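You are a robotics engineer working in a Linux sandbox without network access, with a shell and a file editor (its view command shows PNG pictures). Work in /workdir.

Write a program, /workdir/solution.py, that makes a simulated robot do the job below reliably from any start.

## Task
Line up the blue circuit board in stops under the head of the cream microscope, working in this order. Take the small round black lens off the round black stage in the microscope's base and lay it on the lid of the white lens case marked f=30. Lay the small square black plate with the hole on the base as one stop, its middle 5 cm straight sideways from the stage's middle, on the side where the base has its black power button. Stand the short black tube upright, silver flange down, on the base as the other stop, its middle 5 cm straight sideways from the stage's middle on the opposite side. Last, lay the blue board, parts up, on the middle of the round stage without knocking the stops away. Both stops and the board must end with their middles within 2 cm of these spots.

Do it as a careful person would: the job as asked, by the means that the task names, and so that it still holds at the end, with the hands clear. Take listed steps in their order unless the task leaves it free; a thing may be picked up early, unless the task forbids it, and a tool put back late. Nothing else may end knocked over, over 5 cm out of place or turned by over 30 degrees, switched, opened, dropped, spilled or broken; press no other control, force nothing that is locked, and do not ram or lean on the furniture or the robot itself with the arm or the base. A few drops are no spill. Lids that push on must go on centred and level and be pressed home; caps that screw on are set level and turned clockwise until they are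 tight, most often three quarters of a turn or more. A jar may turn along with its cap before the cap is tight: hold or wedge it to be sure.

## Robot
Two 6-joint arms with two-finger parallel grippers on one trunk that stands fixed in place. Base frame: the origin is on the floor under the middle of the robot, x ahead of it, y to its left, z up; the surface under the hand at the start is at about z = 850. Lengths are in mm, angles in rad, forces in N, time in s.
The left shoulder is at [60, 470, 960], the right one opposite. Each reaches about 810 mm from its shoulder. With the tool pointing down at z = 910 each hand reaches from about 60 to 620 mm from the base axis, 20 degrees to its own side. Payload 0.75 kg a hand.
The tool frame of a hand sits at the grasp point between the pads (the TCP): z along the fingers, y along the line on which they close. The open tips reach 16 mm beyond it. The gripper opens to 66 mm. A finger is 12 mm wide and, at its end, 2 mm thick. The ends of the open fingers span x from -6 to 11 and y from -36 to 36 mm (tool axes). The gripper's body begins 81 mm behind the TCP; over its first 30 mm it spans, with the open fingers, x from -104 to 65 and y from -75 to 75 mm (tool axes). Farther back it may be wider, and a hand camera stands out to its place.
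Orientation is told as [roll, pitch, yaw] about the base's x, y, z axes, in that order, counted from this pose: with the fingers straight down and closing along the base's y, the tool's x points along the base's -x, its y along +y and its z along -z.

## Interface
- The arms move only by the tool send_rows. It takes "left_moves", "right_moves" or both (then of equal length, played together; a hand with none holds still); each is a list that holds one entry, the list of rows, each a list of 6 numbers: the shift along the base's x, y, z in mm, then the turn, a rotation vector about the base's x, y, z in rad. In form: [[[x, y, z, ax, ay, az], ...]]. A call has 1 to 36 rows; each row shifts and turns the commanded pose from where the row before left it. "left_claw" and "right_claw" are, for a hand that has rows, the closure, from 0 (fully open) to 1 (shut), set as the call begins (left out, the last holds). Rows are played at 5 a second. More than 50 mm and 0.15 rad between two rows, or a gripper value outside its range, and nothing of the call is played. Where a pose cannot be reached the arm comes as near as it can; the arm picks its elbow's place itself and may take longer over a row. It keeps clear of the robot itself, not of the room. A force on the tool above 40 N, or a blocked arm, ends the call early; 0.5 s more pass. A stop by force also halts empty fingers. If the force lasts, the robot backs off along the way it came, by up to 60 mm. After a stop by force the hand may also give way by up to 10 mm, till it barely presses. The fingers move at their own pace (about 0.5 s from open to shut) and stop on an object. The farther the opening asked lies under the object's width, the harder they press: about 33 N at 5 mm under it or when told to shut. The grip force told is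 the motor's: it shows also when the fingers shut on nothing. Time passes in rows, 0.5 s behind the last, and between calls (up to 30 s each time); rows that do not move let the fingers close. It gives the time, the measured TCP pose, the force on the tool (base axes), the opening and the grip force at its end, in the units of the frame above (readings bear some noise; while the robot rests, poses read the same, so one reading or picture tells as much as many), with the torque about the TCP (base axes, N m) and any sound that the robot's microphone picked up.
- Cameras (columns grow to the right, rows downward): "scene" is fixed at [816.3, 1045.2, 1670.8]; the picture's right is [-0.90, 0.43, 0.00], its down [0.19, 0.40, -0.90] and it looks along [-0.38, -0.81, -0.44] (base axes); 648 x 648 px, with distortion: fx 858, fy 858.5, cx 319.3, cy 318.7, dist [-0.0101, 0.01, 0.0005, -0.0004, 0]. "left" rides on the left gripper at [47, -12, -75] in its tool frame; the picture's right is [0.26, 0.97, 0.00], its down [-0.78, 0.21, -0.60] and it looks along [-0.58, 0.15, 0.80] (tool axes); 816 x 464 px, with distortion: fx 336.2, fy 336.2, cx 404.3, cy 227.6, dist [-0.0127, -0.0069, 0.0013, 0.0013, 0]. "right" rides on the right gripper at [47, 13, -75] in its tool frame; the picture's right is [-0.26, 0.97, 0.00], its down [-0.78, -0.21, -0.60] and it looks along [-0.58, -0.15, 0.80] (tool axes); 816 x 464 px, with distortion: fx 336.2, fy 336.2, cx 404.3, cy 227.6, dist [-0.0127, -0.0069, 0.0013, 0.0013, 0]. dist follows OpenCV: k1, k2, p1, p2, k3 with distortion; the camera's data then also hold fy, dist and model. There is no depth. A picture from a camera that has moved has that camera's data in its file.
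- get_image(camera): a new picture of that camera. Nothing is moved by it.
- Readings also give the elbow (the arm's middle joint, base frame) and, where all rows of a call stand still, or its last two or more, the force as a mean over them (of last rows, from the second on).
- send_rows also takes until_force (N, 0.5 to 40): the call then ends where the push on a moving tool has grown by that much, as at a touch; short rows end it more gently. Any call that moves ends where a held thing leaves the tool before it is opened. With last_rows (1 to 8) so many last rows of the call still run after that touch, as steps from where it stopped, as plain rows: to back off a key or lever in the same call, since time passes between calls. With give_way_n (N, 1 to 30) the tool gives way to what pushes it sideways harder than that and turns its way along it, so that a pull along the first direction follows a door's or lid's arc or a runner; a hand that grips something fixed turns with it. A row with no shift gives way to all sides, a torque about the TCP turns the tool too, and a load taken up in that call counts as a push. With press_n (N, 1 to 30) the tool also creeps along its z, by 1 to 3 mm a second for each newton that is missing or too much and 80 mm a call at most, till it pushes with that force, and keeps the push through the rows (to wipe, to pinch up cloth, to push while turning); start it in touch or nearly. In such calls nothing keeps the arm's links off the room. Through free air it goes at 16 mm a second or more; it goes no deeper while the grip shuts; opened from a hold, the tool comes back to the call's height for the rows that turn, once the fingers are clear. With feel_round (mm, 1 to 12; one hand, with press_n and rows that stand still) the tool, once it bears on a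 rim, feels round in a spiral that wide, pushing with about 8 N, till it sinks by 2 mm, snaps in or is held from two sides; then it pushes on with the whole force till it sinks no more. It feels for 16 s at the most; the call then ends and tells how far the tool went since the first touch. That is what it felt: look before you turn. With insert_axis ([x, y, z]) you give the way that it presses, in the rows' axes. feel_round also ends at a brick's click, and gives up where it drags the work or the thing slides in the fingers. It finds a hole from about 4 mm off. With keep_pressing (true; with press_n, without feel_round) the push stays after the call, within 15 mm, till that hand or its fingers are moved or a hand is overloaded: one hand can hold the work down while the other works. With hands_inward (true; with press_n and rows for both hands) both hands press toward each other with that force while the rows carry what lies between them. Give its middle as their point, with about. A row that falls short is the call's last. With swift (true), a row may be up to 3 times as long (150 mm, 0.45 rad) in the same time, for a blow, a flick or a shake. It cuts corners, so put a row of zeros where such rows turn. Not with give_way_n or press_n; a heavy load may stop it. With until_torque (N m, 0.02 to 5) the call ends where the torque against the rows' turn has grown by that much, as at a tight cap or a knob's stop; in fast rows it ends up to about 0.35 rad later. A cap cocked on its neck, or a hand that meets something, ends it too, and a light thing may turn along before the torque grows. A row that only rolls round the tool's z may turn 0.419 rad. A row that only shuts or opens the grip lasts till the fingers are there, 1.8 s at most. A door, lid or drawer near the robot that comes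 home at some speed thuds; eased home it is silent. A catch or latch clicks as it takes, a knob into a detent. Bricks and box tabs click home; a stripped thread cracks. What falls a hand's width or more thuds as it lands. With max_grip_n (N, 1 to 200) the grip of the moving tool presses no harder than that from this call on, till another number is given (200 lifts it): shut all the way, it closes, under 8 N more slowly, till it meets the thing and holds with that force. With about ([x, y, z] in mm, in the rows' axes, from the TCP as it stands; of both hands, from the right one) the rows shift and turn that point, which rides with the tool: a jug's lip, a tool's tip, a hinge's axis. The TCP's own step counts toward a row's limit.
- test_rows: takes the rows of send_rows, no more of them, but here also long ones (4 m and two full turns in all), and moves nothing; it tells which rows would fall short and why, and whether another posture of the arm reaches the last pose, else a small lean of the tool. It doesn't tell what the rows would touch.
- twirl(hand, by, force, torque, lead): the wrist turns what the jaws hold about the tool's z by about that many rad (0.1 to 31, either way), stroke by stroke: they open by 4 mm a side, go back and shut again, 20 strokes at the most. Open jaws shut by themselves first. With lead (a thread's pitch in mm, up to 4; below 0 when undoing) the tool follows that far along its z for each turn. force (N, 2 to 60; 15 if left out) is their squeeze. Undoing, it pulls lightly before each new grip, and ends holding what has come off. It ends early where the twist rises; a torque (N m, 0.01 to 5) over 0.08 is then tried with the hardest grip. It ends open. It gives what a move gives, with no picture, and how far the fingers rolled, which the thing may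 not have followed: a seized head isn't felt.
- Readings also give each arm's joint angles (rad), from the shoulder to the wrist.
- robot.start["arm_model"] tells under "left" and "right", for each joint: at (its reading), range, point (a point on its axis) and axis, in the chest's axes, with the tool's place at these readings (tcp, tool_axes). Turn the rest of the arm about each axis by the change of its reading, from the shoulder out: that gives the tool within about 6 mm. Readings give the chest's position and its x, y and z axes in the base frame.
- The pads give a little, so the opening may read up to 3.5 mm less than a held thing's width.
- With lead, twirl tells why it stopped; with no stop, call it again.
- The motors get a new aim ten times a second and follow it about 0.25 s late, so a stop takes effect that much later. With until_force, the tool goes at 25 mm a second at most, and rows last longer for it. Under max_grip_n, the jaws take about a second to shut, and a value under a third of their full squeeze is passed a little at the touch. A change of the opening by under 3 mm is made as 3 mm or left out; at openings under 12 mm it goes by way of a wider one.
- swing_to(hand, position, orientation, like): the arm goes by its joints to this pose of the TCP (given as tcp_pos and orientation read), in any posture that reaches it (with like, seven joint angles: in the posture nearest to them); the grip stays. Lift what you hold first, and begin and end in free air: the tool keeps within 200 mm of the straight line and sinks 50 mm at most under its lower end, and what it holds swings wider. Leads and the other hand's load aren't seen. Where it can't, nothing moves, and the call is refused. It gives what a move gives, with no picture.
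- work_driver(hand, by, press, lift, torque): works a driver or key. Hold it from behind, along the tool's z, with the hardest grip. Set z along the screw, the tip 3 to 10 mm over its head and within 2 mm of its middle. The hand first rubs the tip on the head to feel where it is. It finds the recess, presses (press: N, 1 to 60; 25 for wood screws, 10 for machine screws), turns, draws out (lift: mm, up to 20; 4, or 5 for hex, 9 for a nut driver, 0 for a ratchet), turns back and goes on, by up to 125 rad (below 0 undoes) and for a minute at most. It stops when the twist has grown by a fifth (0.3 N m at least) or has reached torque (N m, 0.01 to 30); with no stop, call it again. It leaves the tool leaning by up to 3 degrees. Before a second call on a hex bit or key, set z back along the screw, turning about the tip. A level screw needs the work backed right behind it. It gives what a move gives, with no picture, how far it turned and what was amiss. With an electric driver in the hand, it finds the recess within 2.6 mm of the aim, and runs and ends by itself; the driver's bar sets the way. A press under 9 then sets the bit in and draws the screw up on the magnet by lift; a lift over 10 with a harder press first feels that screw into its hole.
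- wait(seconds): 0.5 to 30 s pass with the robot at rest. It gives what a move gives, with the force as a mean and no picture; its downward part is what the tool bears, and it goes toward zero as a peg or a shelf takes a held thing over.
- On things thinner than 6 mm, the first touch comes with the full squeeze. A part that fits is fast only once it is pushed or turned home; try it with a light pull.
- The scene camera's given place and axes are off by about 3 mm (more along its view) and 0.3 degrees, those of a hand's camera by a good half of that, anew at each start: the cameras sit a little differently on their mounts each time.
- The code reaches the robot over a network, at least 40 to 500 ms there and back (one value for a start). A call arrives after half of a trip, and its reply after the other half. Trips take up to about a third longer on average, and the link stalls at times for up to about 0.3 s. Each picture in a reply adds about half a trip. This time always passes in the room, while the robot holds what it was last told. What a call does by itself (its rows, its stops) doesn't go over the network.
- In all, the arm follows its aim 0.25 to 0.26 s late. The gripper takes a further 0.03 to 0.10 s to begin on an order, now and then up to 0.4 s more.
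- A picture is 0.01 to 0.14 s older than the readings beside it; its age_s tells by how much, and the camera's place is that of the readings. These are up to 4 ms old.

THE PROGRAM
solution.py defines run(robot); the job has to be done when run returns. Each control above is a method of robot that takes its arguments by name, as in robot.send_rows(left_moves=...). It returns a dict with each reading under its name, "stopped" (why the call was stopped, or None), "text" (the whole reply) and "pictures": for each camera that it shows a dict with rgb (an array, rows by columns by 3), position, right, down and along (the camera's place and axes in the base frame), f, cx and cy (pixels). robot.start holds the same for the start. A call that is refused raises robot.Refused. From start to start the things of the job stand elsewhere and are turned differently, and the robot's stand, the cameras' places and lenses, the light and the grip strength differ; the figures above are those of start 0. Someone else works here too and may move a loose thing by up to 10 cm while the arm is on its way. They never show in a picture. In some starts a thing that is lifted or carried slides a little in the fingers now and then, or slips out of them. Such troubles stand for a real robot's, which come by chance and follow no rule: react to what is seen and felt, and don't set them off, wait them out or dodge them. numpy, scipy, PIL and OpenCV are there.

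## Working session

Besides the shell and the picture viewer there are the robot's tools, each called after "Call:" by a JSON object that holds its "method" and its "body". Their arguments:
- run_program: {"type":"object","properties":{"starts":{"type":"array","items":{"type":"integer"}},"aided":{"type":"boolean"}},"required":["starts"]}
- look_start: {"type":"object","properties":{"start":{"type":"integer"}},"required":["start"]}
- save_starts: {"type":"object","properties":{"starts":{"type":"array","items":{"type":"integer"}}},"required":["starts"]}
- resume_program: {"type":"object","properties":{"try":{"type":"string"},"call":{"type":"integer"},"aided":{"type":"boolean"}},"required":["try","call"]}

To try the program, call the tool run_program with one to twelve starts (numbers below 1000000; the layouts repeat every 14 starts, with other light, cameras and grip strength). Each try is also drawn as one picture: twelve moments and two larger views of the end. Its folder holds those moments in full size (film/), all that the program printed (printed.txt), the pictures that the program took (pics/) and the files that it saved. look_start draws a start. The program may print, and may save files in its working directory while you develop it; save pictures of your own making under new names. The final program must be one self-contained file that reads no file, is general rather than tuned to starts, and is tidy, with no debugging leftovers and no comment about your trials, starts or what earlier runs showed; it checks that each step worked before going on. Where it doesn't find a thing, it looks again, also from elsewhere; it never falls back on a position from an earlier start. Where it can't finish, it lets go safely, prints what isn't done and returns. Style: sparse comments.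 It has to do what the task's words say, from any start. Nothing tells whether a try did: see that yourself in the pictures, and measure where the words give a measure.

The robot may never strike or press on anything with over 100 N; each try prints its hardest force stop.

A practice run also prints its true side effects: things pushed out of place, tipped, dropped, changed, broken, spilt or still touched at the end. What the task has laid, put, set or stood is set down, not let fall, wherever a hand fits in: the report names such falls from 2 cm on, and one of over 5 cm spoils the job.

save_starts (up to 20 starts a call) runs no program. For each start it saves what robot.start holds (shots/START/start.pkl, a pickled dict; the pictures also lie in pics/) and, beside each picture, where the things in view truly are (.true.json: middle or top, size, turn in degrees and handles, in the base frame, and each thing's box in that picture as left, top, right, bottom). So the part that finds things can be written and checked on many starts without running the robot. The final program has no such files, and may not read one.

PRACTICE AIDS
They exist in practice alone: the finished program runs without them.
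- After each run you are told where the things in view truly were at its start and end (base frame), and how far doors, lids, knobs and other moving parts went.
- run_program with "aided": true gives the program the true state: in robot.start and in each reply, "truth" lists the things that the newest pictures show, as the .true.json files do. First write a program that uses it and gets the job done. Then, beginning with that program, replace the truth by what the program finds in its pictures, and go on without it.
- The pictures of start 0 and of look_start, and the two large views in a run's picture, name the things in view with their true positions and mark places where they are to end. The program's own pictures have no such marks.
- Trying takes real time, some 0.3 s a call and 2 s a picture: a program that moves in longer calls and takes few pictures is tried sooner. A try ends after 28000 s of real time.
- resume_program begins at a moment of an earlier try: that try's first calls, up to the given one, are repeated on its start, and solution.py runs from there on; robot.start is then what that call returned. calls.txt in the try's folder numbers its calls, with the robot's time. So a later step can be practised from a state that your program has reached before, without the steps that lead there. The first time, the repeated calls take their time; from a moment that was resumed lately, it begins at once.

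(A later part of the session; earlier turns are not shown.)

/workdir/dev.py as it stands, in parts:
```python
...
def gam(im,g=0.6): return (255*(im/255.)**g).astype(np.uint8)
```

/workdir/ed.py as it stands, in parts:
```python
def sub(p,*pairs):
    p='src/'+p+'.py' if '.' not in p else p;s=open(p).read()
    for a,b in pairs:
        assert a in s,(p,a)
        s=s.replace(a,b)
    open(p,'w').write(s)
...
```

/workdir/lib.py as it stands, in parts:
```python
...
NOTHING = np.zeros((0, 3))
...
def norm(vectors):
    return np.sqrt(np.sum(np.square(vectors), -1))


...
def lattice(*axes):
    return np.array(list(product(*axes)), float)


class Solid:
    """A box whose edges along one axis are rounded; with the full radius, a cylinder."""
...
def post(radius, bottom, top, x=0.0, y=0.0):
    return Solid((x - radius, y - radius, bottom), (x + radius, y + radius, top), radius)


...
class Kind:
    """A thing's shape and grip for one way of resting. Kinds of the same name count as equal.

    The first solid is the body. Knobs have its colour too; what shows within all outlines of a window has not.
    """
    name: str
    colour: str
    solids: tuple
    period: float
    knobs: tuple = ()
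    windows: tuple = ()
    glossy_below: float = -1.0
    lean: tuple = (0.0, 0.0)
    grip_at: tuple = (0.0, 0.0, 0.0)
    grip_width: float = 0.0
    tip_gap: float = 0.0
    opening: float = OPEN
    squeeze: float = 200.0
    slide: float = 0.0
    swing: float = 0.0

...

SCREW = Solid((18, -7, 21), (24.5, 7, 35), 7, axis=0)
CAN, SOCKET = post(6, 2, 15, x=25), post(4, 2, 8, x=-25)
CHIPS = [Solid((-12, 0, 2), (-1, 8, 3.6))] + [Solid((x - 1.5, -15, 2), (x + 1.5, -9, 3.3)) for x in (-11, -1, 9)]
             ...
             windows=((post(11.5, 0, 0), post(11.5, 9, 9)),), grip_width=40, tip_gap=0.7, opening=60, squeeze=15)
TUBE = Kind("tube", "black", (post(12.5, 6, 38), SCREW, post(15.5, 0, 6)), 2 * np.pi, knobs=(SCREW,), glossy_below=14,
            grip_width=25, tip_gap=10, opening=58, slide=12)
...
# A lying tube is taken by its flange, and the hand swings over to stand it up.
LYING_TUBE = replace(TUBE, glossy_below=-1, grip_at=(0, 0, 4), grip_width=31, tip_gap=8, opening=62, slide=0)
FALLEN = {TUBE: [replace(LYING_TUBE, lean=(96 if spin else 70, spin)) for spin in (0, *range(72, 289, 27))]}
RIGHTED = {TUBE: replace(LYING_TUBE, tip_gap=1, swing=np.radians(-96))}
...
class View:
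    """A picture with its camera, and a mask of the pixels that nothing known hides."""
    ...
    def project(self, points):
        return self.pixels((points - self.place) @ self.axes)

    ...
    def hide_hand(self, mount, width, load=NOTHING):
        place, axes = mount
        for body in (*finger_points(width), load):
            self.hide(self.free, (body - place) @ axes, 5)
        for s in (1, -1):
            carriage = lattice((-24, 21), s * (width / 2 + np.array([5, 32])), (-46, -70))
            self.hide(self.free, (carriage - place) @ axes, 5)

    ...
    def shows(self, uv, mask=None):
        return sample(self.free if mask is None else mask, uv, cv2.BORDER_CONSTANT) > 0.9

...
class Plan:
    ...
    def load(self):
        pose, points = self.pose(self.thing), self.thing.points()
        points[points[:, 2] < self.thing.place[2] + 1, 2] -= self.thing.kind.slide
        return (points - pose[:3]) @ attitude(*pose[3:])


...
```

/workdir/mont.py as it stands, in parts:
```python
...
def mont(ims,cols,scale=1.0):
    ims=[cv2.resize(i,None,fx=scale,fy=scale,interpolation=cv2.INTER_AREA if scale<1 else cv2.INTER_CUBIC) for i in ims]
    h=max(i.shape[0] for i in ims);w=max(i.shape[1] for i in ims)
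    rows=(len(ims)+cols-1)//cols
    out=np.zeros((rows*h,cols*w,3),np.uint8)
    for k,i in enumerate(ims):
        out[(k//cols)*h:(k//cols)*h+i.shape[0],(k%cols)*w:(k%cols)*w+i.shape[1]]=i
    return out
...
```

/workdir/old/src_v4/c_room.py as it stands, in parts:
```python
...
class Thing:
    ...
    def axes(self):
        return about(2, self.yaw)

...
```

```bash
cd /workdir && cat src/h_arm.py src/g_cal.py src/b_kin.py; cat hook.py; cat exp5.py; cat lk.py
```

```text
class Slack:
    """Learns how far each joint comes to rest from its command: sag, friction, an offset of the rows, and the rest."""

    LOAD_FRICTION = np.radians([0, 0.08, 0.06, 0, 0, 0])
    WANDER = np.radians([0.2, 0.25, 0.3, 0.35, 0.3, 0.35])

    def __init__(self):
        self.state = np.r_[np.radians([0, 0.12, 0.08, 1.5, 1.5, 0, 0.16, 0.47, 0.25, 0.1, 0.22, 0.2]), np.zeros(12)]
        spread = np.radians([0, 0.05, 0.1, 1.5, 1.5, 0, 0.04, 0.12, 0.15, 0.06, 0.08, 0.06])
        self.doubt = np.diag(np.square(np.r_[spread, np.zeros(6), self.WANDER]))
        self.lose_offset()

    def lose_offset(self):
        self.state[12:18] = self.doubt[12:18] = self.doubt[:, 12:18] = 0
        self.doubt[12:18, 12:18] = np.diag(np.square([6, 6, 6, 0.02, 0.02, 0.02]))

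    def model(self, q, way):
        p, R, _, _ = forward(np.zeros(3), q + 1e-5 * np.eye(7, 6, -1))
        J = np.c_[p[1:] - p[0], rotvec(R[1:] @ R[0].T)].T / 1e-5
        torques = weight_torques(q)
        H = np.c_[np.diag(torques), -np.diag(way), np.linalg.pinv(J), np.eye(6)]
        return H, H @ self.state - way * self.LOAD_FRICTION * np.abs(torques)

    def expect(self, q, way):
        return self.model(q, way)[1]

    def travel(self, change):
        kept = np.r_[np.ones(18), np.exp(-np.abs(change) / 0.25 - 0.02)]
        self.state = self.state * kept
        self.doubt = self.doubt * np.outer(kept, kept)
        self.doubt[18:, 18:] += np.diag((1 - kept[18:] ** 2) * self.WANDER ** 2)

    def learn(self, q, way, off):
        H, expected = self.model(q, way)
        gain = self.doubt @ H.T @ np.linalg.inv(H @ self.doubt @ H.T + np.radians(0.04) ** 2 * np.eye(6))
        self.state = self.state + gain @ (off - expected)
        self.doubt = self.doubt - gain @ H @ self.doubt


def joint_line(a, b):
    return np.linspace(a, b, int(np.abs(b - a).max() / 0.03) + 2)


def paced(path, pace):
    """The path in steps of about pace mm, eased at both ends."""
    p, R, _, _ = forward(np.zeros(3), path)
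    effort = np.max([norm(np.diff(p, axis=0)), 260 * norm(rotvec(R[1:] @ back(R[:-1]))),
                     260 * np.abs(np.diff(path, axis=0)).max(1)], 0)
    run = np.r_[0, np.cumsum(effort + 1e-6)]
    count = np.arange(int(run[-1] / pace) + 3)
    steps = np.minimum(1, (1 + np.minimum(count, count[::-1])) / 2.5)
    at = np.r_[0, np.cumsum(steps)] / steps.sum() * run[-1]
    return np.stack([np.interp(at, run, joint) for joint in path.T], 1)


class Arm:
    """Moves along paths of true joint angles."""

    def __init__(self, robot, side):
        self.robot, self.side = robot, side
        self.calibration, self.slack = Calibration(side), Slack()
        self.way, self.load = np.ones(6), NOTHING
        self.read(robot.start)
        self.command = self.reading - self.slack.expect(self.reading, np.zeros(6))

    def read(self, reply):
        R = Rotation.from_euler("xyz", reply[self.side + "_orientation"]).as_matrix() @ np.diag([-1, 1, -1])
        self.reading = inverse(SHOULDER[self.side], np.array(reply[self.side + "_tcp_pos"]), R)
        self.width = reply[self.side + "_grip_width"]

    @property
    def shoulder(self):
        return self.calibration.shoulder

    @property
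    def joints(self):
        return self.reading + self.calibration.correction(self.reading)

    @property
    def hand(self):
        """The opening and the load (points in tool axes) with which the hand travels."""
        return self.width if len(self.load) else OPEN, self.load

    @property
    def optics(self):
        view = View(self.robot.start["pictures"][self.side])
        view.hide_hand(self.calibration.mount, *self.hand)
        return view

    def room(self, q):
        return np.minimum(joint_room(q), joint_room(q - self.calibration.errors[:6]) + 0.02)

    def miss(self, q):
        return forward(self.shoulder, self.joints)[0] - forward(self.shoulder, q)[0]

    def play(self, rows, **options):
        for first in range(0, len(rows), 36):
            reply = self.robot.send_rows(**{self.side + "_moves": [rows[first:first + 36]]}, **options)
            self.read(reply)
            if reply["stopped"]:
                self.slack.lose_offset()
                self.command = self.reading - self.slack.expect(self.reading, np.zeros(6))
                raise Trouble(f"the {self.side} arm was stopped: {reply['stopped']}")

    def follow(self, path, pace, touching=False):
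        """Leads each joint by its sag, and by its friction in the way that it is about to turn."""
        if not np.isfinite(path).all():
            raise Trouble(f"the {self.side} arm cannot reach that far")
        path = paced(np.vstack([joint_line(self.joints, path[0]), path[1:]]), pace)
        aims = path - self.calibration.correction(path)
        ways, farthest = [], self.reading
        for aim in aims:
            self.way = np.where((aim - farthest) * self.way < -0.001, -self.way, self.way)
            farthest = np.where((aim - farthest) * self.way > 0, aim, farthest)
            ways.append(self.way)
        self.slack.travel(np.abs(np.diff(aims, axis=0)).sum(0))
        commands = [aim - self.slack.expect(aim, way) for aim, way in zip(aims, ways[1:] + ways[-1:])]
        p, R, _, _ = forward(np.zeros(3), np.array([self.command] + commands))
        rows = []
        for row in np.c_[np.diff(p, axis=0), rotvec(R[1:] @ back(R[:-1]))]:
            parts = 1 + int(max(norm(row[:3]) / 48, norm(row[3:]) / 0.145))
            rows += [(row / parts).tolist()] * parts
        self.command = commands[-1]
        self.play(rows + [[0.0] * 6])
        if not touching and (pace > APPROACH or norm(self.miss(path[-1])) < 8):
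            self.slack.learn(self.reading, self.way, self.reading - self.command)

    def settle(self, q, tolerance):
        for _ in range(4):
            if not tolerance < norm(self.miss(q) * [1, 1, 0.7]) < 15:
                break
            self.follow(q[None], CREEP)
        if norm(self.miss(q)) > tolerance + 4:
            raise Trouble(f"the {self.side} hand did not get to its place")

    def come_down(self, path):
        """Goes down the path in stretches, until it ends or something holds the hand up; tells how far up."""
        path = paced(path, 1)
        depth = np.ptp(forward(self.shoulder, path)[0][:, 2])
        for stretch in np.array_split(path, max(round(depth / 8.5), 1)):
            self.follow(stretch, CREEP, touching=True)
            if self.miss(stretch[-1])[2] > 4.5:
                return self.miss(path[-1])[2]
        return 0.0

    def grip(self, width, squeeze=200):
        self.play([[0.0] * 6] * 6, max_grip_n=squeeze, **{self.side + "_claw": 1 - width / OPEN})

    def view(self):
        view = View(self.robot.get_image(camera=self.side)["pictures"][self.side])
        if self.width > OPEN - 1 and len(self.calibration.mounts) < 5:
            place = fit_fingers(view, self.side, self.width)
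            if place is not None:
                self.calibration.mounts.append(place)
        view.hide_hand(self.calibration.mount, self.width, self.load)
        view.place, view.axes = self.calibration.camera(self.reading)
        return view

    def look(self, in_the_way):
        """Takes a picture and corrects the arm's readings by it."""
        view = self.view()
        grid, stage_ray = fit_grid(view), None
        if grid is not None and norm(np.sqrt(np.diag(grid.spread)[3:])) < 0.01:
            view.axes, view.place[2] = grid.axes, grid.place[2]
        if grid is not None or self.calibration.records:
            reach = 30 if self.anchored else 70
            sure, stage = best_of(locate(view, view.clear_of(in_the_way), STAGE, np.zeros(3), reach))
            if sure > 0.62:
                stage_ray = (stage.place - view.place) @ view.axes
        if grid is not None or stage_ray is not None:
            self.calibration.learn(self.reading, grid, stage_ray)
        view.place, view.axes = self.calibration.camera(self.reading)
        return view

    @property
    def looks_down(self):
        return self.calibration.camera(self.reading)[1][2, 2] < -0.5

    @property
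    def anchored(self):
        return sum(grid is not None and ray is not None for _, grid, ray in self.calibration.records) >= 2


# ---------------------------------------------------------------- knowing and moving an arm

TRAVEL, CARRY, APPROACH, CREEP = 30, 18, 10, 4


class Calibration:
    """The errors of an arm's readings, fitted to what its camera has seen of the holes and the stage."""

    SPREAD = np.r_[[0.05] * 6, 0, 0.002, 0.003, 0.02, 0.02, 0, [0.003] * 3, 20, 20, 2]

    def __init__(self, side, stage=np.zeros(3)):
        self.side, self.mounts, self.records = side, [], []
        self.nominal_shoulder = SHOULDER[side] - stage - STAGE_HEIGHT * UP
        self.errors = np.zeros(len(self.SPREAD))

    @property
    def mount(self):
        place, axes = camera_mount(self.side)
        return np.median(self.mounts, 0) if self.mounts else place, axes

    @property
    def shoulder(self):
        return self.nominal_shoulder + self.errors[15:]

    @property
    def located(self):
        return any(ray is not None for _, _, ray in self.records)

    def correction(self, q):
        return self.errors[:6] + self.errors[6:12] * weight_torques(q)

    def camera(self, reading):
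        return self.cameras(reading, weight_torques(reading), self.errors)

    def cameras(self, readings, torques, errors):
        p, R, _, _ = forward(self.nominal_shoulder + errors[15:], readings + errors[:6] + errors[6:12] * torques)
        place, axes = self.mount
        return p + R @ place, R @ axes @ rotation(errors[12:15])

    def learn(self, reading, grid, stage_ray):
        """Fits anew. The newest picture counts most; the holes' places count once the rest tells which is which."""
        self.records.append((reading, grid, stage_ray))
        readings, grids, rays = zip(*self.records)
        readings, torques = np.array(readings), weight_torques(np.array(readings))
        slack = 0.25 + 0.35 * np.minimum(np.arange(len(readings))[::-1], 5)
        g, s = ([i for i, a in enumerate(seen) if a is not None] for seen in (grids, rays))
        grid_place = np.reshape([grids[i].place for i in g], (-1, 3))
        grid_axes = np.reshape([grids[i].axes for i in g], (-1, 3, 3))
        stage_rays = np.reshape([rays[i] for i in s], (-1, 3, 1))

        def whitening(doubt):
            return np.reshape([np.linalg.inv(np.linalg.cholesky(
                grids[i].spread + np.diag(np.square(slack[i] * np.r_[doubt, doubt, 1, [0.004] * 3]))))
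                for i in g], (-1, 6, 6))

        def misfit(x, white):
            place, axes = self.cameras(readings, torques, x[:-2] * self.SPREAD)
            shift, turn = place[g] - grid_place - np.r_[x[-2:], 0], axes[g] @ back(grid_axes)
            turn = (turn - back(turn))[:, [2, 0, 1], [1, 2, 0]] / 2
            miss = np.c_[wrap(shift[:, :2], HOLE_PITCH), shift[:, 2], turn]
            d = (axes[s] @ stage_rays)[..., 0]
            off_stage = (place[s] - d * place[s, 2:] / d[:, 2:])[:, :2] / (slack[s, None] + 0.3)
            return np.r_[(white @ miss[..., None]).ravel(), off_stage.ravel(), x[:-2], x[-2:] / 1e3]

        x = np.r_[self.errors / np.maximum(self.SPREAD, 1e-9), 0, 0]
        x = least_squares(misfit, x, args=(whitening(1e4),), loss="soft_l1", f_scale=3).x
        if g:
            shift = self.cameras(readings, torques, x[:-2] * self.SPREAD)[0][g] - grid_place
            x[-2:] = np.angle(np.exp(2j * np.pi * shift[:, :2] / HOLE_PITCH).sum(0)) * HOLE_PITCH / (2 * np.pi)
            x = least_squares(misfit, x, args=(whitening(1),), loss="soft_l1", f_scale=3).x
        self.errors = x[:-2] * self.SPREAD


# ---------------------------------------------------------------- arm and hand

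UPPER_ARM, ELBOW_BEND, FOREARM, HAND = 305.94, 0.1974, 300.0, 199.7
LOWEST = np.array([-3.054, -1.815, 0.035, -3.054, 0.0, -3.054])
HIGHEST = np.array([3.054, 1.222, 3.107, 3.054, 2.199, 3.054])
PARKED = np.array([0.0, -0.6, 1.8, 0.0, 1.85, 0.0])
SIDE = {"left": 1.0, "right": -1.0}
SHOULDER = {side: np.array([60.0, 470.0 * s, 960.0]) for side, s in SIDE.items()}
FINGERTIP = np.array([[-3.4, 0.0, 16.5], [9.0, 0.0, 16.0]])


def forward(shoulder, q):
    """TCP, tool axes, wrist and elbow at the joint angles q (any leading shape)."""
    waist = about(2, q[..., 0])
    elbow = shoulder + UPPER_ARM * (waist @ about(1, q[..., 1] + ELBOW_BEND))[..., 2]
    forearm = waist @ about(1, q[..., 1] + q[..., 2])
    wrist = elbow + FOREARM * forearm[..., 2]
    R = forearm @ about(2, q[..., 3]) @ about(1, q[..., 4]) @ about(2, q[..., 5])
    return wrist + HAND * R[..., 2], R, wrist, elbow


def inverse(shoulder, p, R):
    """Joint angles with the elbow up and the wrist bent one way; NaN where out of reach."""
    w = p - HAND * R[..., 2] - shoulder
    cos = ((w * w).sum(-1) - UPPER_ARM ** 2 - FOREARM ** 2) / (2 * UPPER_ARM * FOREARM)
    bend = np.arccos(np.where(np.abs(cos) <= 1, cos, np.nan))
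    waist = np.arctan2(w[..., 1], w[..., 0])
    lift = (np.arctan2(norm(w[..., :2]), w[..., 2])
            - np.arctan2(FOREARM * np.sin(bend), UPPER_ARM + FOREARM * np.cos(bend)))
    M = back(about(2, waist) @ about(1, lift + bend)) @ R
    return np.stack([waist, lift - ELBOW_BEND, bend + ELBOW_BEND, np.arctan2(M[..., 1, 2], M[..., 0, 2]),
                     np.arccos(np.clip(M[..., 2, 2], -1, 1)), np.arctan2(M[..., 2, 1], -M[..., 2, 0])], -1)


def joint_room(q):
    """How far the joints are from their stops, a straight elbow and a straight wrist."""
    room = np.minimum(q - LOWEST - [0, 0, 0.42, 0, 0.12, 0], HIGHEST - q).min(-1)
    return np.nan_to_num(room, nan=-1.0)


def weight_torques(q):
    """Rough torque (N m) of the arm's own weight on each joint."""
    p, R, wrist, elbow = forward(np.zeros(3), q)
    forearm = about(2, q[..., 0]) @ about(1, q[..., 1] + q[..., 2])
    masses = [(0.8, 0.8 * elbow), (0.8, 0.4 * elbow + 0.6 * wrist), (0.85, p + R @ [-15, 0, -105])]
    joints = [(UP, 0, 0), (forearm[..., 1], 0, 0), (forearm[..., 1], elbow, 1), (forearm[..., 2], wrist, 2),
              ((forearm @ about(2, q[..., 3]))[..., 1], wrist, 2), (R[..., 2], wrist, 2)]
    return np.stack([sum(-0.00981 * m * np.cross(axis, at - point)[..., 2] for m, at in masses[first:])
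                     for axis, point, first in joints], -1)


def attitude(azimuth, tilt):
    """Tool axes: the camera on the side of the azimuth, the fingers leaning that way by tilt."""
    return about(2, azimuth) @ about(1, -np.asarray(tilt)) @ np.diag([1.0, -1.0, -1.0])


def camera_mount(side):
    s = SIDE[side]
    axes = [[0.2561 * s, -0.7759, -0.5766], [0.9667, 0.2056 * s, 0.1527 * s], [0.0, -0.5965, 0.8026]]
    return np.array([47.15, -12.43 * s, -75.45]), squared_up(np.array(axes))


def finger_points(width):
    """Points on the two fingers, in tool axes."""
    sections = [(16, -3.4, 9, -0.5, 1.5), (2, -6, 12, 0, 6.5), (-12, -10, 14.5, 1, 13),
                (-28, -16, 17.5, 2, 20.5), (-46, -22, 21, 4, 28)]
    one = np.vstack([lattice({x0, x1}, (y0, y1), [z]) for z, x0, x1, y0, y1 in sections]) + [0, width / 2, 0]
    return one, one * [1, -1, 1]


def hand_balls(side, width):
    """Balls (x, y, z, radius; tool axes) that outline the fingers, then the gripper and what is mounted on it."""
    place, axes = camera_mount(side)
    camera = lattice((-8, 8), (-8, 8), (-17, -1)) @ axes.T + place
    block = lattice(np.linspace(-23, 23, 4), np.linspace(-23.5, 23.5, 4), (-14, 14)) @ about(1, 0.436).T
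    rail = lattice((-30, 30), np.linspace(-75, 75, 9), (-72, -98))
    rail[np.abs(rail[:, 1]) > 60, 0] *= 0.72
    sharp = np.vstack([*finger_points(width), camera, block + [-87.5, 0, -113.5], rail])
    return np.vstack([np.c_[sharp, np.zeros(len(sharp))],
                      [[-48, 0, -110, 18], [0, 0, -120, 34], [0, 0, -155, 40], [0, 0, -195, 44]]])


FINGER_BALLS = 2 * len(finger_points(OPEN)[0])




# ======== development hook
import pickle, time, traceback
np.set_printoptions(precision=1, suppress=True, linewidth=200)
NAME = {LENS: 'mounted lens', CASE: 'lens case', PLATE: 'cage plate', TUBE: 'post holder', BOARD: 'photodiode board'}
LOG, TRUE, EV = [], {}, []
CHEAT = False
FIRST = 0
def note(*a): EV.append(' '.join(map(str, a)))
def true_thing(k):
    t = TRUE.get(NAME[k])
    if t is None or 'microscope stage' not in TRUE: return None
    y = np.radians(t['yaw']); p = np.r_[t['centre'][:2], t['foot_top_z'][0]] - np.array(TRUE['microscope stage']['top'])
    return Thing(k, p - 4.5 * heading(y) * (k is TUBE), y)
class Spy:
    def __init__(s, r): s.r = r; s.start = r.start; s.Refused = r.Refused; s.n = FIRST; s.t = 0; s.see(r.start)
    def see(s, o):
        s.fresh = [t['name'] for t in o.get('truth') or []]
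        for t in o.get('truth') or []: TRUE[t['name']] = t
    def __getattr__(s, n):
        def f(**k):
            o = getattr(s.r, n)(**k); s.n += 1; s.last = o if n != 'get_image' else getattr(s, 'last', o); s.t = o.get('time', s.t)
            if n == 'get_image': s.see(o); s.pic = o['pictures']
            if o.get('stopped'): note('STOP', s.n, o['stopped'], o['text'][-300:].replace(chr(10), ' ') if 0 else '')
            return o
        return f
def wrapm(cls, name, after=None, before=None):
    g = getattr(cls, name)
    def f(*a, **k):
        if before: before(*a, **k)
        r = g(*a, **k)
        return after(r, *a, **k) if after else r
    setattr(cls, name, f)
def a_look(v, arm, *a):
    rec = arm.calibration.records; R = arm.robot
    new = bool(rec) and rec[-1][0] is arm.reading
    note(' look', len(LOG), 'call', R.n, arm.side[0], 'cam', v.place.round(), 'grid' * (new and rec[-1][1] is not None), 'stage' * (new and rec[-1][2] is not None), 'w', arm.width)
    pic = dict(R.pic[arm.side]); pic['rgb'] = cv2.imencode('.png', pic['rgb'], [cv2.IMWRITE_PNG_COMPRESSION, 1])[1]
    LOG.append(dict(pic=pic, place=v.place.copy(), axes=v.axes.copy(), side=arm.side, width=arm.width, mount=arm.calibration.mount, reading=arm.reading, load=arm.load, joints=arm.joints, shoulder=arm.shoulder,
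                    truth={n: TRUE[n] for n in R.fresh}, stage=TRUE.get('microscope stage'), call=R.n))
    return v
wrapm(Arm, 'look', a_look)
def err(t):
    tt = true_thing(t.kind); T = TRUE.get(NAME[t.kind])
    if tt and (t.kind.fallen or 20 < T.get('tilt', 0) and t.kind in FALLEN):
        e = t.world((4.5, 0, 19) if t.kind == TUBE else (0, 0, 8)) - T['centre'] + np.array(TRUE['microscope stage']['top'])
        return e, 0 if t.kind.fallen == (T.get('tilt', 0) > 20) else 99
    return (t.place - tt.place, round(np.degrees(wrap(t.yaw - tt.yaw, t.kind.period or 1e-6)))) if tt else (np.zeros(3), 0)
def a_note(r, job, t):
    e, y = err(t); bad = norm(e) > 4 or abs(y) > 12
    SEEN.append(f"{t.kind.name[-4:]}{t.kind.lean if t.kind.fallen else ''}{'!!' if bad else ''}" + (f" {t.place.round()} e{e} y{y}" if bad else f"{norm(e):.1f}"))
SEEN = []
wrapm(Job, 'note', a_note)
def a_jlook(v, job, doubted=()):
    if CHEAT and job.arm.calibration.located:
        for k in NAME:
            tt = true_thing(k)
            if tt is None or NAME[k] not in job.robot.fresh or (k is job.in_work and len(job.arm.load)): continue
            if TRUE[NAME[k]].get('tilt', 0) > 10: SEEN.append(f'{k.name} TILTED'); continue
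            t = job.things.get(k)
            if k in job.unsure:
                if k in doubted: SEEN.append(f'CHEAT miss {k.name}'); job.things[k] = tt if t is None else replace(tt, yaw=t.yaw + wrap(tt.yaw - t.yaw, k.period or 1e-6)); job.unsure.discard(k); job.lost.discard(k)
            elif norm(t.place - tt.place) > 6 and any(s.startswith(k.name[-4:] + '!!') for s in SEEN): job.things[k] = tt
            elif k.period and abs(wrap(t.yaw - tt.yaw, k.period)) > .2: job.things[k] = replace(t, yaw=t.yaw + wrap(tt.yaw - t.yaw, k.period))
    EV[-1] += ' | ' + ' '.join(SEEN) + ' | unsure ' + ','.join(k.name[-4:] + '?' * (k in job.lost) for k in job.unsure) + ' btn%.1f' % job.button_clue; SEEN.clear()
    return v
wrapm(Job, 'look', a_jlook)
def a_follow(r, arm, path, pace, touching=False):
    o = arm.robot.last; q = np.array(path)[-1]
    note('  go', arm.robot.n, 't%.0f' % arm.robot.t, 'pace', pace, 'miss', arm.miss(q), np.degrees(arm.joints - q), 'F', np.array(o[arm.side + '_contact_force']).round(), 'bend %.2f' % (q[2] - ELBOW_BEND), 'w', arm.width)
wrapm(Arm, 'follow', a_follow)
wrapm(Arm, 'grip', lambda r, arm, w, *a: note('  grip', arm.robot.n, w, '->', arm.width, arm.robot.last[arm.side + '_gripper_force']))
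def a_plan(p, job, kind):
    note('PLAN', kind.name, p.arm.side, 'm%.1f' % p.merit, 'tilt %.0f az %.0f>%.0f' % tuple(np.degrees([p.tilt, wrap(p.thing.yaw + p.grip_turn), wrap(p.goal.yaw + p.grip_turn)])), p.thing.place, '>', p.goal.place)
    return p
wrapm(Job, 'plan', a_plan)
_init = Trouble.__init__
def t_init(s, *a): note('TROUBLE', *a); _init(s, *a)
Trouble.__init__ = t_init
STATE = None
KINDS = [CASE, *STEPS, *RIGHTED.values(), *[k for v in FALLEN.values() for k in v]]
class Saver(pickle.Pickler):
    def persistent_id(s, o): return 'robot' if isinstance(o, Spy) else 'kind %d' % [k is o for k in KINDS].index(True) if isinstance(o, Kind) else 'class ' + o.__name__ if isinstance(o, type) and globals().get(o.__name__) is o and o.__module__ == Job.__module__ else None
    def reducer_override(s, o): return (object.__new__, (type(o),), o.__dict__) if type(o).__module__ == Job.__module__ and not isinstance(o, type) and not callable(o) else NotImplemented
def save_state(job, *a):
    try: Saver(open(f'state_{job.robot.n}.pkl', 'wb')).dump(job.__dict__)
    except Exception as e: note('nosave', e)
def restore(r, job, robot):
    if STATE:
        import base64, io
        class L(pickle.Unpickler):
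            def persistent_load(s, i): return robot if i == 'robot' else globals()[i[6:]] if i.startswith('class ') else KINDS[int(i[5:])]
        job.__dict__.update(L(io.BytesIO(base64.b64decode(STATE))).load())
wrapm(Job, 'move', before=save_state)
wrapm(Job, 'withdraw', before=lambda job: job.in_work and save_state(job))
wrapm(Job, '__init__', restore)
_run = run
def run(robot):
    spy = Spy(robot)
    if STATE:
        spy.start = dict(robot.start); spy.start['pictures'] = {c: robot.get_image(camera=c)['pictures'][c] for c in ('left', 'right', 'scene')}; spy.last = spy.start
    t0 = time.process_time()
    try: _run(spy)
    except Exception: note(traceback.format_exc()); print(traceback.format_exc()[-700:])
    open('events.txt', 'w').write('\n'.join(EV) + '\n'); pickle.dump(LOG, open('looks.pkl', 'wb'))
    print('calls', spy.n, 'looks', len(LOG), 't %.0f cpu %.0f' % (spy.t, time.process_time() - t0), 'miss', sum('CHEAT' in e for e in EV), 'bad', sum('!!' in e for e in EV))

# ======== experiment: lay the tube down, have it stood up, and again
LAY = replace(TUBE, swing=np.radians(-96), tip_gap=9, slide=0)
def work(job):
    job.set_out(); job.use(job.arm); job.search(CASE, *STEPS)
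    rng = np.random.default_rng(int(job.robot.start['right_tcp_pos'][0] * 10)); S = np.array(TRUE['microscope stage']['top'])
    def state(): t = TRUE['post holder']; return f"{(np.array(t['centre']) - S).round()}t{t.get('tilt', 0)}"
    for n in range(ROUNDS):
        out = ''
        for attempt in range(12):
            try:
                job.withdraw()
                if job.arm.width < OPEN - 1: job.arm.grip(OPEN)
                job.search(TUBE); t = job.things[TUBE]
                if TUBE in job.unsure: print(out, 'lost', state()); return
                if t.kind.fallen:
                    out += f' {state()}:{t.kind.lean[1]}y{np.degrees(wrap(t.yaw)):.0f}'; job.move(TUBE)
                elif out: break
                else:
                    for _ in range(30):
                        spot = np.array([rng.uniform(-230, -140), rng.uniform(-160, 160), TABLE])
                        if gap_to(job.others(TUBE), spot + 5 * UP) < 40: continue
                        turn = np.abs(wrap(TURNS - rng.uniform(0, 7))) * 8
                        plan = best_of(direct_plan(job.space(a, TUBE), t, Thing(LAY, spot), grip_costs(TUBE) + 50 * (TILTS[:, None] < .7), turn) for a in job.arms)[1]
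                        if plan and plan.merit > 3 and plan.tilt > .7: break
                    job.plan = lambda k: plan
                    try: job.move(TUBE)
                    finally: del job.plan
                    job.lose(TUBE); job.search(TUBE)
                    for _ in range(2): job.unsure.add(TUBE); job.look_at(job.things[TUBE].points())
            except Trouble as e: out += ' [' + str(e)[:70] + ']'
        print(out, '=>', state())
ROUNDS = 4
Job.work = work; Job.undone = lambda j: []
import sys,pickle,cv2,numpy as np
from lib import *
from dev import mont,gam
def views(run):
    for r in pickle.load(open(f'{run}/looks.pkl','rb')):
        p=dict(r['pic']);p['rgb']=cv2.imdecode(p['rgb'],1);v=View(p);v.hide_hand(r['mount'],r['width'],r.get('load',NOTHING));v.place,v.axes=r['place'],r['axes'];yield r,v
if __name__=='__main__':
    idx=[int(a) for a in sys.argv[4:]];ims=[]
    for i,(r,v) in enumerate(views(sys.argv[1])):
        if idx and i not in idx: continue
        im=gam(v.rgb[...,::-1].astype(np.uint8),.7).copy();cv2.putText(im,str(i),(5,25),0,.9,(0,255,0),2);ims.append(im)
    cv2.imwrite('v/a.png',mont(ims,int(sys.argv[2]),float(sys.argv[3])))
```

```bash
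cd /workdir && export OMP_NUM_THREADS=1 OPENBLAS_NUM_THREADS=1 && cat dev.py | head -40; cat sh.py; cat cr.py; cat t4.py
```

```text
import json,pickle,numpy as np,cv2
from mont import mont
def load(s):
    d=pickle.load(open(f'shots/{s}/start.pkl','rb'))
    T={}
    for c in ('scene','right','left'):
        for t in json.load(open(f'shots/{s}/pics/000_{c}.true.json'))['things']:
            T.setdefault(t['name'],t)
    return d,T
def Rof(p): 
    R=np.array([p['right'],p['down'],p['along']],float)
    u,_,vt=np.linalg.svd(R); return u@vt
def proj(p,X):
    X=np.asarray(X,float).reshape(-1,3)
    c=(X-np.array(p['position']))@Rof(p).T
    x,y=c[:,0]/c[:,2],c[:,1]/c[:,2]
    k1,k2,p1,p2,k3=p['dist']; r=x*x+y*y; g=1+k1*r+k2*r*r
    xd=x*g+2*p1*x*y+p2*(r+2*x*x); yd=y*g+p1*(r+2*y*y)+2*p2*x*y
    return np.c_[p['f']*xd+p['cx'],p['fy']*yd+p['cy']]
def virtual(p,target,fov_mm,n,up=(0,0,1)):
    """re-render the picture as a camera looking at target, upright"""
    o=np.array(p['position'],float); a=np.array(target,float)-o; D=np.linalg.norm(a); a/=D
    r=np.cross(a,up); r/=np.linalg.norm(r); dn=np.cross(a,r)
    f=n*D/fov_mm
    u,v=np.meshgrid(np.arange(n)-n/2,np.arange(n)-n/2)
    X=o+(a*f+u[...,None]*r+v[...,None]*dn)
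    m=proj(p,X).reshape(n,n,2).astype(np.float32)
    im=cv2.remap(np.ascontiguousarray(p['rgb'][...,::-1]),m[...,0],m[...,1],cv2.INTER_CUBIC)
    return im,dict(position=o,right=r,down=dn,along=a,f=f,fy=f,cx=n/2,cy=n/2,dist=np.zeros(5))
def line(im,p,P,col=(0,255,0),closed=False):
    q=proj(p,P); cv2.polylines(im,[np.round(q*16).astype(np.int32)],closed,col,1,cv2.LINE_AA,4)
def box(im,p,lo,hi,R=np.eye(3),t=np.zeros(3),col=(0,255,0)):
    c=np.array([[x,y,z] for x in(lo[0],hi[0]) for y in(lo[1],hi[1]) for z in(lo[2],hi[2])],float)@R.T+t
    for a,b in[(0,1),(2,3),(4,5),(6,7),(0,2),(1,3),(4,6),(5,7),(0,4),(1,5),(2,6),(3,7)]: line(im,p,c[[a,b]],col)
def circ(im,p,c,r,n=(0,0,1),col=(0,255,0)):
    n=np.array(n,float);n/=np.linalg.norm(n);a=np.cross(n,[0.3,1,0.01]);a/=np.linalg.norm(a);b=np.cross(n,a)
    t=np.linspace(0,2*np.pi,40)[:,None]; line(im,p,np.array(c)+r*(np.cos(t)*a+np.sin(t)*b),col)
def gam(im,g=0.6): return (255*(im/255.)**g).astype(np.uint8)
"""sh.py KIND:run#idx[@x,y,z] ... crops with the outline coloured by support"""
from cr import *
import re
ims=[];cache={}
for a in sys.argv[1:]:
    k,rn,st,idx,at=re.match(r'(\w+):(\d+)_(\d+)#(\d+)@?(.*)',a).groups();k=globals()[k];run=f'runs/{int(rn):03d}_start{st}'
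    if run not in cache: cache={run:list(stuff(run))}
    i,r,v,j=cache[run][int(idx)]
    if at:
        p=np.array(eval(at),float);j.unsure={LENS,PLATE,TUBE,BOARD,CASE};m=j.mask(v,k,p[2]);s,f=fit(v,m,k,p)
    else: t=j.things[k];m=j.mask(v,k,t.place[2]);s,f=recognise(v,m,t)
    N=240;half=55;c=v.project(f.world([0,0,k.height/2]));sc=half*v.focus[0]/((f.place-v.place)@v.axes[:,2])
    im=gam(crop(v,f,half,N),.7).copy();_,uv,n,d=outline(v,f);su,seen=edge_support(v,v.unlike[k.colour],m,uv,n,max(1.3*v.focus[0]/norm(f.place-v.place),1.8))
    for u,x,y in zip(uv,su,seen): cv2.circle(im,tuple(np.round(((u-c+sc)*N/2/sc)*8).astype(int)),9,(0,int(255*max(x,0)),int(255*(1-max(x,0)))) if y else (255,0,0),-1,cv2.LINE_AA,3)
    cv2.putText(im,f'{a[:18]} {s:.2f} d{norm(f.place-v.place):.0f}',(2,12),0,.42,(0,255,255),1);ims.append(im)
cv2.imwrite('v/a.png',mont(ims,6,1))
"""crops of a kind at its true pose: cr.py kindname glob n seed"""
from t4 import *
def crop(v,t,half=42,size=150):
    c=v.project(t.world([0,0,t.kind.height/2]));s=half*v.focus[0]/((t.place-v.place)@v.axes[:,2])
    M=np.array([[2*s/size,0,c[0]-s],[0,2*s/size,c[1]-s]])
    return cv2.warpAffine(v.rgb[...,::-1].astype(np.uint8),M,(size,size),flags=cv2.INTER_CUBIC|cv2.WARP_INVERSE_MAP)
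if __name__=='__main__':
    k=globals()[sys.argv[1]];ims=[];rng=np.random.default_rng(int(sys.argv[4]))
    for run in [r for a in sys.argv[2].split(',') for r in sorted(glob.glob('runs/'+a))]:
        for i,r,v,j in stuff(run):
            t=j.things.get(k)
            if t is None or NAME[k] not in r['truth']:continue
            if v.shows(outline(v,t)[1],j.mask(v,k,t.place[2])).mean()>.6 and norm(t.place-v.place)<400:
                im=gam(crop(v,t,{LENS:26,TUBE:36,PLATE:36}.get(k,46)),.7).copy();cv2.putText(im,f'{run[6:8]}_{run[14:]}#{i}',(2,10),0,.35,(0,255,0),1);ims.append(im)
    print(len(ims));ims=[ims[i] for i in sorted(rng.choice(len(ims),int(sys.argv[3]),replace=False))]
    cv2.imwrite('v/a.png',mont(ims,10,1))
"""perception on logged looks: local check at the true pose, and global search"""
from lk import *
from t3 import truth,NAME
import glob,collections
from multiprocessing import Pool
np.set_printoptions(precision=1,suppress=True,linewidth=200)
def stuff(run):
    T={}
    for i,(r,v) in enumerate(views(run)):
        tr={n:t for n,t in r['truth'].items()};T.update(truth(tr,np.array(r['stage']['top'])))
        j=Job.__new__(Job);p=forward(r['shoulder'],r['joints'])[0]
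        j.things={k:t for k,t in T.items() if min(abs(t.place[2]-z) for z in(0,TABLE,TABLE+21))<1.5 and not(len(r['load']) and k is not CASE and norm(t.place-p)<45) and tr.get(NAME[k],{}).get('tilt',0)<10};j.unsure=set()
        yield i,r,v,j
def one(run):
    out=[]
    for i,r,v,j in stuff(run):
        for k,t in j.things.items():
            m=j.mask(v,k,t.place[2]);shown=v.shows(outline(v,t)[1],m).mean();d=norm(t.place-v.place)
            if shown>.5 and d<400 and NAME[k] in r['truth']:
                s,f=recognise(v,m,t);out.append(('true',run[5:],i,k.name,s,shown,d,norm(f.place-t.place),np.degrees(wrap(f.yaw-t.yaw,k.period or 1e-6))))
        if i%2==0 or len(sys.argv)>2:
          things=j.things;j.unsure={LENS,PLATE,TUBE,BOARD}|({CASE} if i%4==0 or CASE not in things else set())
          for k in j.unsure:
            for mid,reach in j.levels(k):
                for s,f in locate(v,j.mask(v,k,mid[2]),k,mid,reach):
                  if mid[2]!=0 or BASE.gap(f.place)<1:
                    t=things.get(k);e=norm(f.place-t.place) if t else 999;on=min([(norm((o.place-f.place)[:2]),kk.name) for kk,o in things.items()],default=(999,''))
                    out.append(('found' if e<6 else 'false',run[5:],i,k.name,s,f.place,on[1] if on[0]<45 else '',e,np.degrees(wrap(f.yaw-t.yaw,k.period or 1e-6)) if t else 0))
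    return out
if __name__=='__main__':
    runs=[r for a in sys.argv[1].split(',') for r in sorted(glob.glob('runs/'+a))];O=sum(Pool(2).map(one,runs),[]);pickle.dump(O,open('v/t4.pkl','wb'))
    for k in NAME:
        a=[o for o in O if o[0]=='true' and o[3]==k.name];s=np.array([o[4] for o in a if o[5]>.85]);f=sorted([o for o in O if o[0]=='false' and o[3]==k.name],key=lambda o:-o[4]);g=[o for o in O if o[0]=='found' and o[3]==k.name and o[4]>SURE]
        print(k.name,len(s),'true pct',np.percentile(s,[0,2,10,50]).round(2).tolist(),'partly',np.percentile([o[4] for o in a if o[5]<=.85],[0,10,50]).round(2).tolist(),'err>4:',sum(o[7]>4 and o[4]>SURE for o in a),'yaw>10:',sum(abs(o[8])>10 and o[4]>SURE for o in a),'| found',len(g),'badyaw',sum(abs(o[8])>12 for o in g),'false>SURE',sum(o[4]>SURE for o in f))
        print('   low:',' '.join(f'{o[1][1:]}#{o[2]}:{o[4]:.2f}'.replace('start','') for o in sorted([o for o in a if o[5]>.85],key=lambda o:o[4])[:5]))
        print('   false:',' '.join(f'{o[1][1:]}#{o[2]}:{o[4]:.2f}{o[5].astype(int)}{o[6]}'.replace('start','') for o in f[:5]))
```

```bash
cd /workdir && export OMP_NUM_THREADS=1 OPENBLAS_NUM_THREADS=1 && sed -i 's/t.world(\[0,0,t.kind.height\/2\])/t.place+t.kind.middle/' cr.py && sed -i 's/f.world(\[0,0,k.height\/2\])/f.place+f.kind.middle/' sh.py && cat > ly.py <<'E'
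"""collect looks with a lying tube: truth"""
from lk import *
import glob
out=[]
for run in ['runs/020_start140','runs/020_start141','runs/016_start144','runs/011_start6','runs/019_start144','runs/019_start9','runs/019_start6']:
    for i,r in enumerate(pickle.load(open(f'{run}/looks.pkl','rb'))):
        t=r['truth'].get('post holder')
        if t and t.get('tilt',0)>20:
            out.append((run,i,r))
            if len(out)<2 or out[-2][2]['truth']['post holder']['centre']!=t['centre']: print(run,i,t)
pickle.dump(out,open('v/lying.pkl','wb'));print(len(out))
E
python ly.py
```

```text
runs/020_start140 7 {'name': 'post holder', 'centre': [379.0, -412.0, 869.0], 'size': [40.0, 31.0, 38.0], 'yaw': 175.0, 'tilt': 95, 'foot_top_z': [847.0, 891.0]}
runs/020_start141 7 {'name': 'post holder', 'centre': [382.0, -243.0, 868.0], 'size': [40.0, 31.0, 38.0], 'yaw': -165.0, 'tilt': 96, 'foot_top_z': [841.0, 896.0]}
runs/016_start144 23 {'name': 'post holder', 'centre': [466.0, 50.0, 939.0], 'size': [40.0, 31.0, 38.0], 'yaw': -156.0, 'tilt': 57, 'foot_top_z': [907.0, 970.0]}
runs/016_start144 24 {'name': 'post holder', 'centre': [466.0, 45.0, 947.0], 'size': [40.0, 31.0, 38.0], 'yaw': -156.0, 'tilt': 58, 'foot_top_z': [916.0, 979.0]}
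runs/016_start144 25 {'name': 'post holder', 'centre': [556.0, 79.0, 925.0], 'size': [40.0, 31.0, 38.0], 'yaw': 26.0, 'tilt': 97, 'foot_top_z': [903.0, 947.0]}
runs/016_start144 44 {'name': 'post holder', 'centre': [571.0, 51.0, 925.0], 'size': [40.0, 31.0, 38.0], 'yaw': 9.0, 'tilt': 97, 'foot_top_z': [903.0, 947.0]}
runs/011_start6 15 {'name': 'post holder', 'centre': [615.0, -603.0, 932.0], 'size': [40.0, 31.0, 38.0], 'yaw': -36.0, 'tilt': 56, 'foot_top_z': [902.0, 963.0]}
runs/011_start6 16 {'name': 'post holder', 'centre': [668.0, -603.0, 936.0], 'size': [40.0, 31.0, 38.0], 'yaw': -129.0, 'tilt': 110, 'foot_top_z': [906.0, 966.0]}
runs/011_start6 17 {'name': 'post holder', 'centre': [666.0, -584.0, 925.0], 'size': [40.0, 31.0, 38.0], 'yaw': -103.0, 'tilt': 97, 'foot_top_z': [903.0, 947.0]}
runs/011_start6 34 {'name': 'post holder', 'centre': [682.0, -580.0, 925.0], 'size': [40.0, 31.0, 38.0], 'yaw': -93.0, 'tilt': 97, 'foot_top_z': [903.0, 947.0]}
runs/011_start6 35 {'name': 'post holder', 'centre': [746.0, -574.0, 925.0], 'size': [40.0, 31.0, 38.0], 'yaw': -94.0, 'tilt': 97, 'foot_top_z': [903.0, 947.0]}
runs/011_start6 36 {'name': 'post holder', 'centre': [754.0, -575.0, 925.0], 'size': [40.0, 31.0, 38.0], 'yaw': -94.0, 'tilt': 97, 'foot_top_z': [903.0, 947.0]}
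runs/019_start144 44 {'name': 'post holder', 'centre': [348.0, 112.0, 868.0], 'size': [40.0, 31.0, 38.0], 'yaw': 64.0, 'tilt': 96, 'foot_top_z': [841.0, 895.0]}
runs/019_start9 37 {'name': 'post holder', 'centre': [339.0, -221.0, 868.0], 'size': [40.0, 31.0, 38.0], 'yaw': -37.0, 'tilt': 96, 'foot_top_z': [841.0, 895.0]}
runs/019_start6 75 {'name': 'post holder', 'centre': [438.0, -622.0, 863.0], 'size': [40.0, 31.0, 38.0], 'yaw': -135.0, 'tilt': 97, 'foot_top_z': [841.0, 885.0]}
270
```

```bash
cd /workdir && export OMP_NUM_THREADS=1 OPENBLAS_NUM_THREADS=1 && cat > ly2.py <<'E'
from lk import *
L=pickle.load(open('v/lying.pkl','rb'))
def view(r):
    p=dict(r['pic']);p['rgb']=cv2.imdecode(p['rgb'],1);v=View(p);v.hide_hand(r['mount'],r['width'],r.get('load',NOTHING));v.place,v.axes=r['place'],r['axes'];return v
def crop(v,P,half=42,size=180):
    c=v.project(P);s=half*v.focus[0]/((P-v.place)@v.axes[:,2])
    M=np.array([[2*s/size,0,c[0]-s],[0,2*s/size,c[1]-s]])
    return cv2.warpAffine(v.rgb[...,::-1].astype(np.uint8),M,(size,size),flags=cv2.INTER_CUBIC|cv2.WARP_INVERSE_MAP)
def centre(r): return np.array(r['truth']['post holder']['centre'])-r['stage']['top']
if __name__=='__main__':
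    ims=[];rng=np.random.default_rng(int(sys.argv[1]))
    by={}
    for n,(run,i,r) in enumerate(L):
        v=view(r);P=centre(r)
        if r['truth']['post holder']['tilt']>90 and r['truth']['post holder']['tilt']<100 and v.shows(v.project(P+lattice((-12,12),(-12,12),[0]))).all() and norm(P-v.place)<390: by.setdefault(run,[]).append(n)
    for run,ns in by.items():
        for n in sorted(rng.choice(ns,min(len(ns),10),replace=False)):
            run,i,r=L[n];v=view(r);im=gam(crop(v,centre(r)),.7).copy();cv2.putText(im,f'{n} {run[6:8]}_{run[14:]}#{i} d{norm(centre(r)-v.place):.0f}',(2,10),0,.35,(0,255,0),1);ims.append(im)
    cv2.imwrite('v/a.png',mont(ims,8,1))
E
python ly2.py 0
```

```text
(no output)
```

View /workdir/v/a.png

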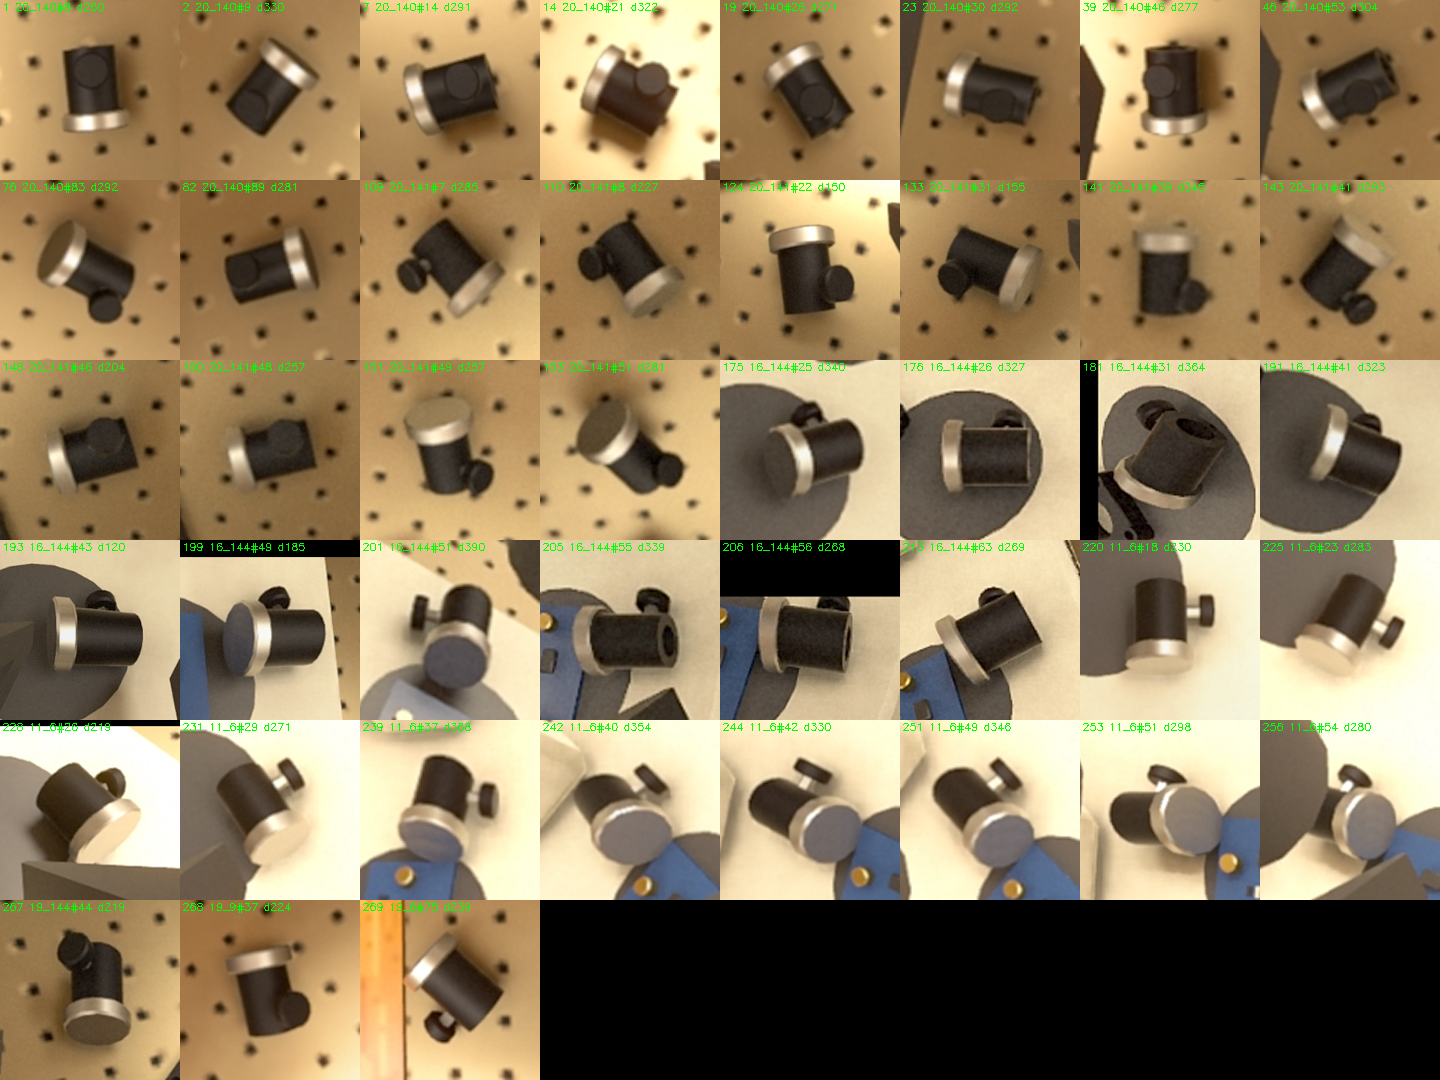

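```bash
cd /workdir && export OMP_NUM_THREADS=1 OPENBLAS_NUM_THREADS=1 && cp -r src old/src_v5 && cat ed.py && cat t3.py | head -20 && python - <<'E'
from ed import *
sub('c_room',
('''    The first solid is the body. Knobs have its colour too; what shows within all outlines of a window has not.
''','''    The first solid is the body. Knobs have its colour too; a rim, or what shows within all outlines of a window, has not.
'''),
('''    windows: tuple = ()
''','''    windows: tuple = ()
    rim: Solid = None
'''),
('''SCREW = Solid((18, -7, 21), (24.5, 7, 35), 7, axis=0)
''','''SCREW, FLANGE = Solid((18, -7, 21), (24.5, 7, 35), 7, axis=0), post(15.5, 0, 6)
'''),
('SCREW, post(15.5, 0, 6)), 2 * np.pi','SCREW, FLANGE), 2 * np.pi'),
('LYING_TUBE = replace(TUBE, glossy_below=-1,','LYING_TUBE = replace(TUBE, rim=FLANGE, glossy_below=-1,'),
('''[replace(LYING_TUBE, lean=(96 if spin else 70, spin)) for spin in (0, *range(72, 289, 27))]''','''[replace(LYING_TUBE, lean=(96, 180 + spin)) for spin in sorted(range(-108, 109, 18), key=abs)]'''),
)
E
```

```text
def sub(p,*pairs):
    p='src/'+p+'.py' if '.' not in p else p;s=open(p).read()
    for a,b in pairs:
        assert a in s,(p,a)
        s=s.replace(a,b)
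    open(p,'w').write(s)
def between(p,a,b,new):
    p='src/'+p+'.py' if '.' not in p else p;s=open(p).read();i=s.index(a);j=s.index(b,i) if b else len(s);open(p,'w').write(s[:i]+new+s[j:])
from lib import *
from dev import load,mont,gam
import pickle,time,sys
np.set_printoptions(precision=1,suppress=True,linewidth=200)
NAME={LENS:'mounted lens',CASE:'lens case',PLATE:'cage plate',TUBE:'post holder',BOARD:'photodiode board'}
def truth(T,S):
    o={}
    for k,n in NAME.items():
        if n in T:
            t=T[n];y=np.radians(t['yaw']);p=np.r_[t['centre'][:2],t['foot_top_z'][0]]-S
            if k is TUBE:p=p-4.5*heading(y)
            o[k]=Thing(k,p,y)
    return o
def draw(im,v,t,col):
    _,uv,n=outline(v,t)
    for u in uv: cv2.circle(im,tuple(np.round(u*8).astype(int)),6,col,-1,cv2.LINE_AA,3)
if __name__=='__main__':
  for s in map(int,sys.argv[1:]):
    D=pickle.load(open(f'runs/004_start{s}/log.pkl','rb'));side=D['side'];S=D['S'];TT=truth(load(s)[1],S);cal=Calibration(side,np.r_[S[:2]+[9,-7],0]);co,cR=camera_mount(side);ims=[]
    P=[b for b in D['log'] if 'pic' in b][::2]
```

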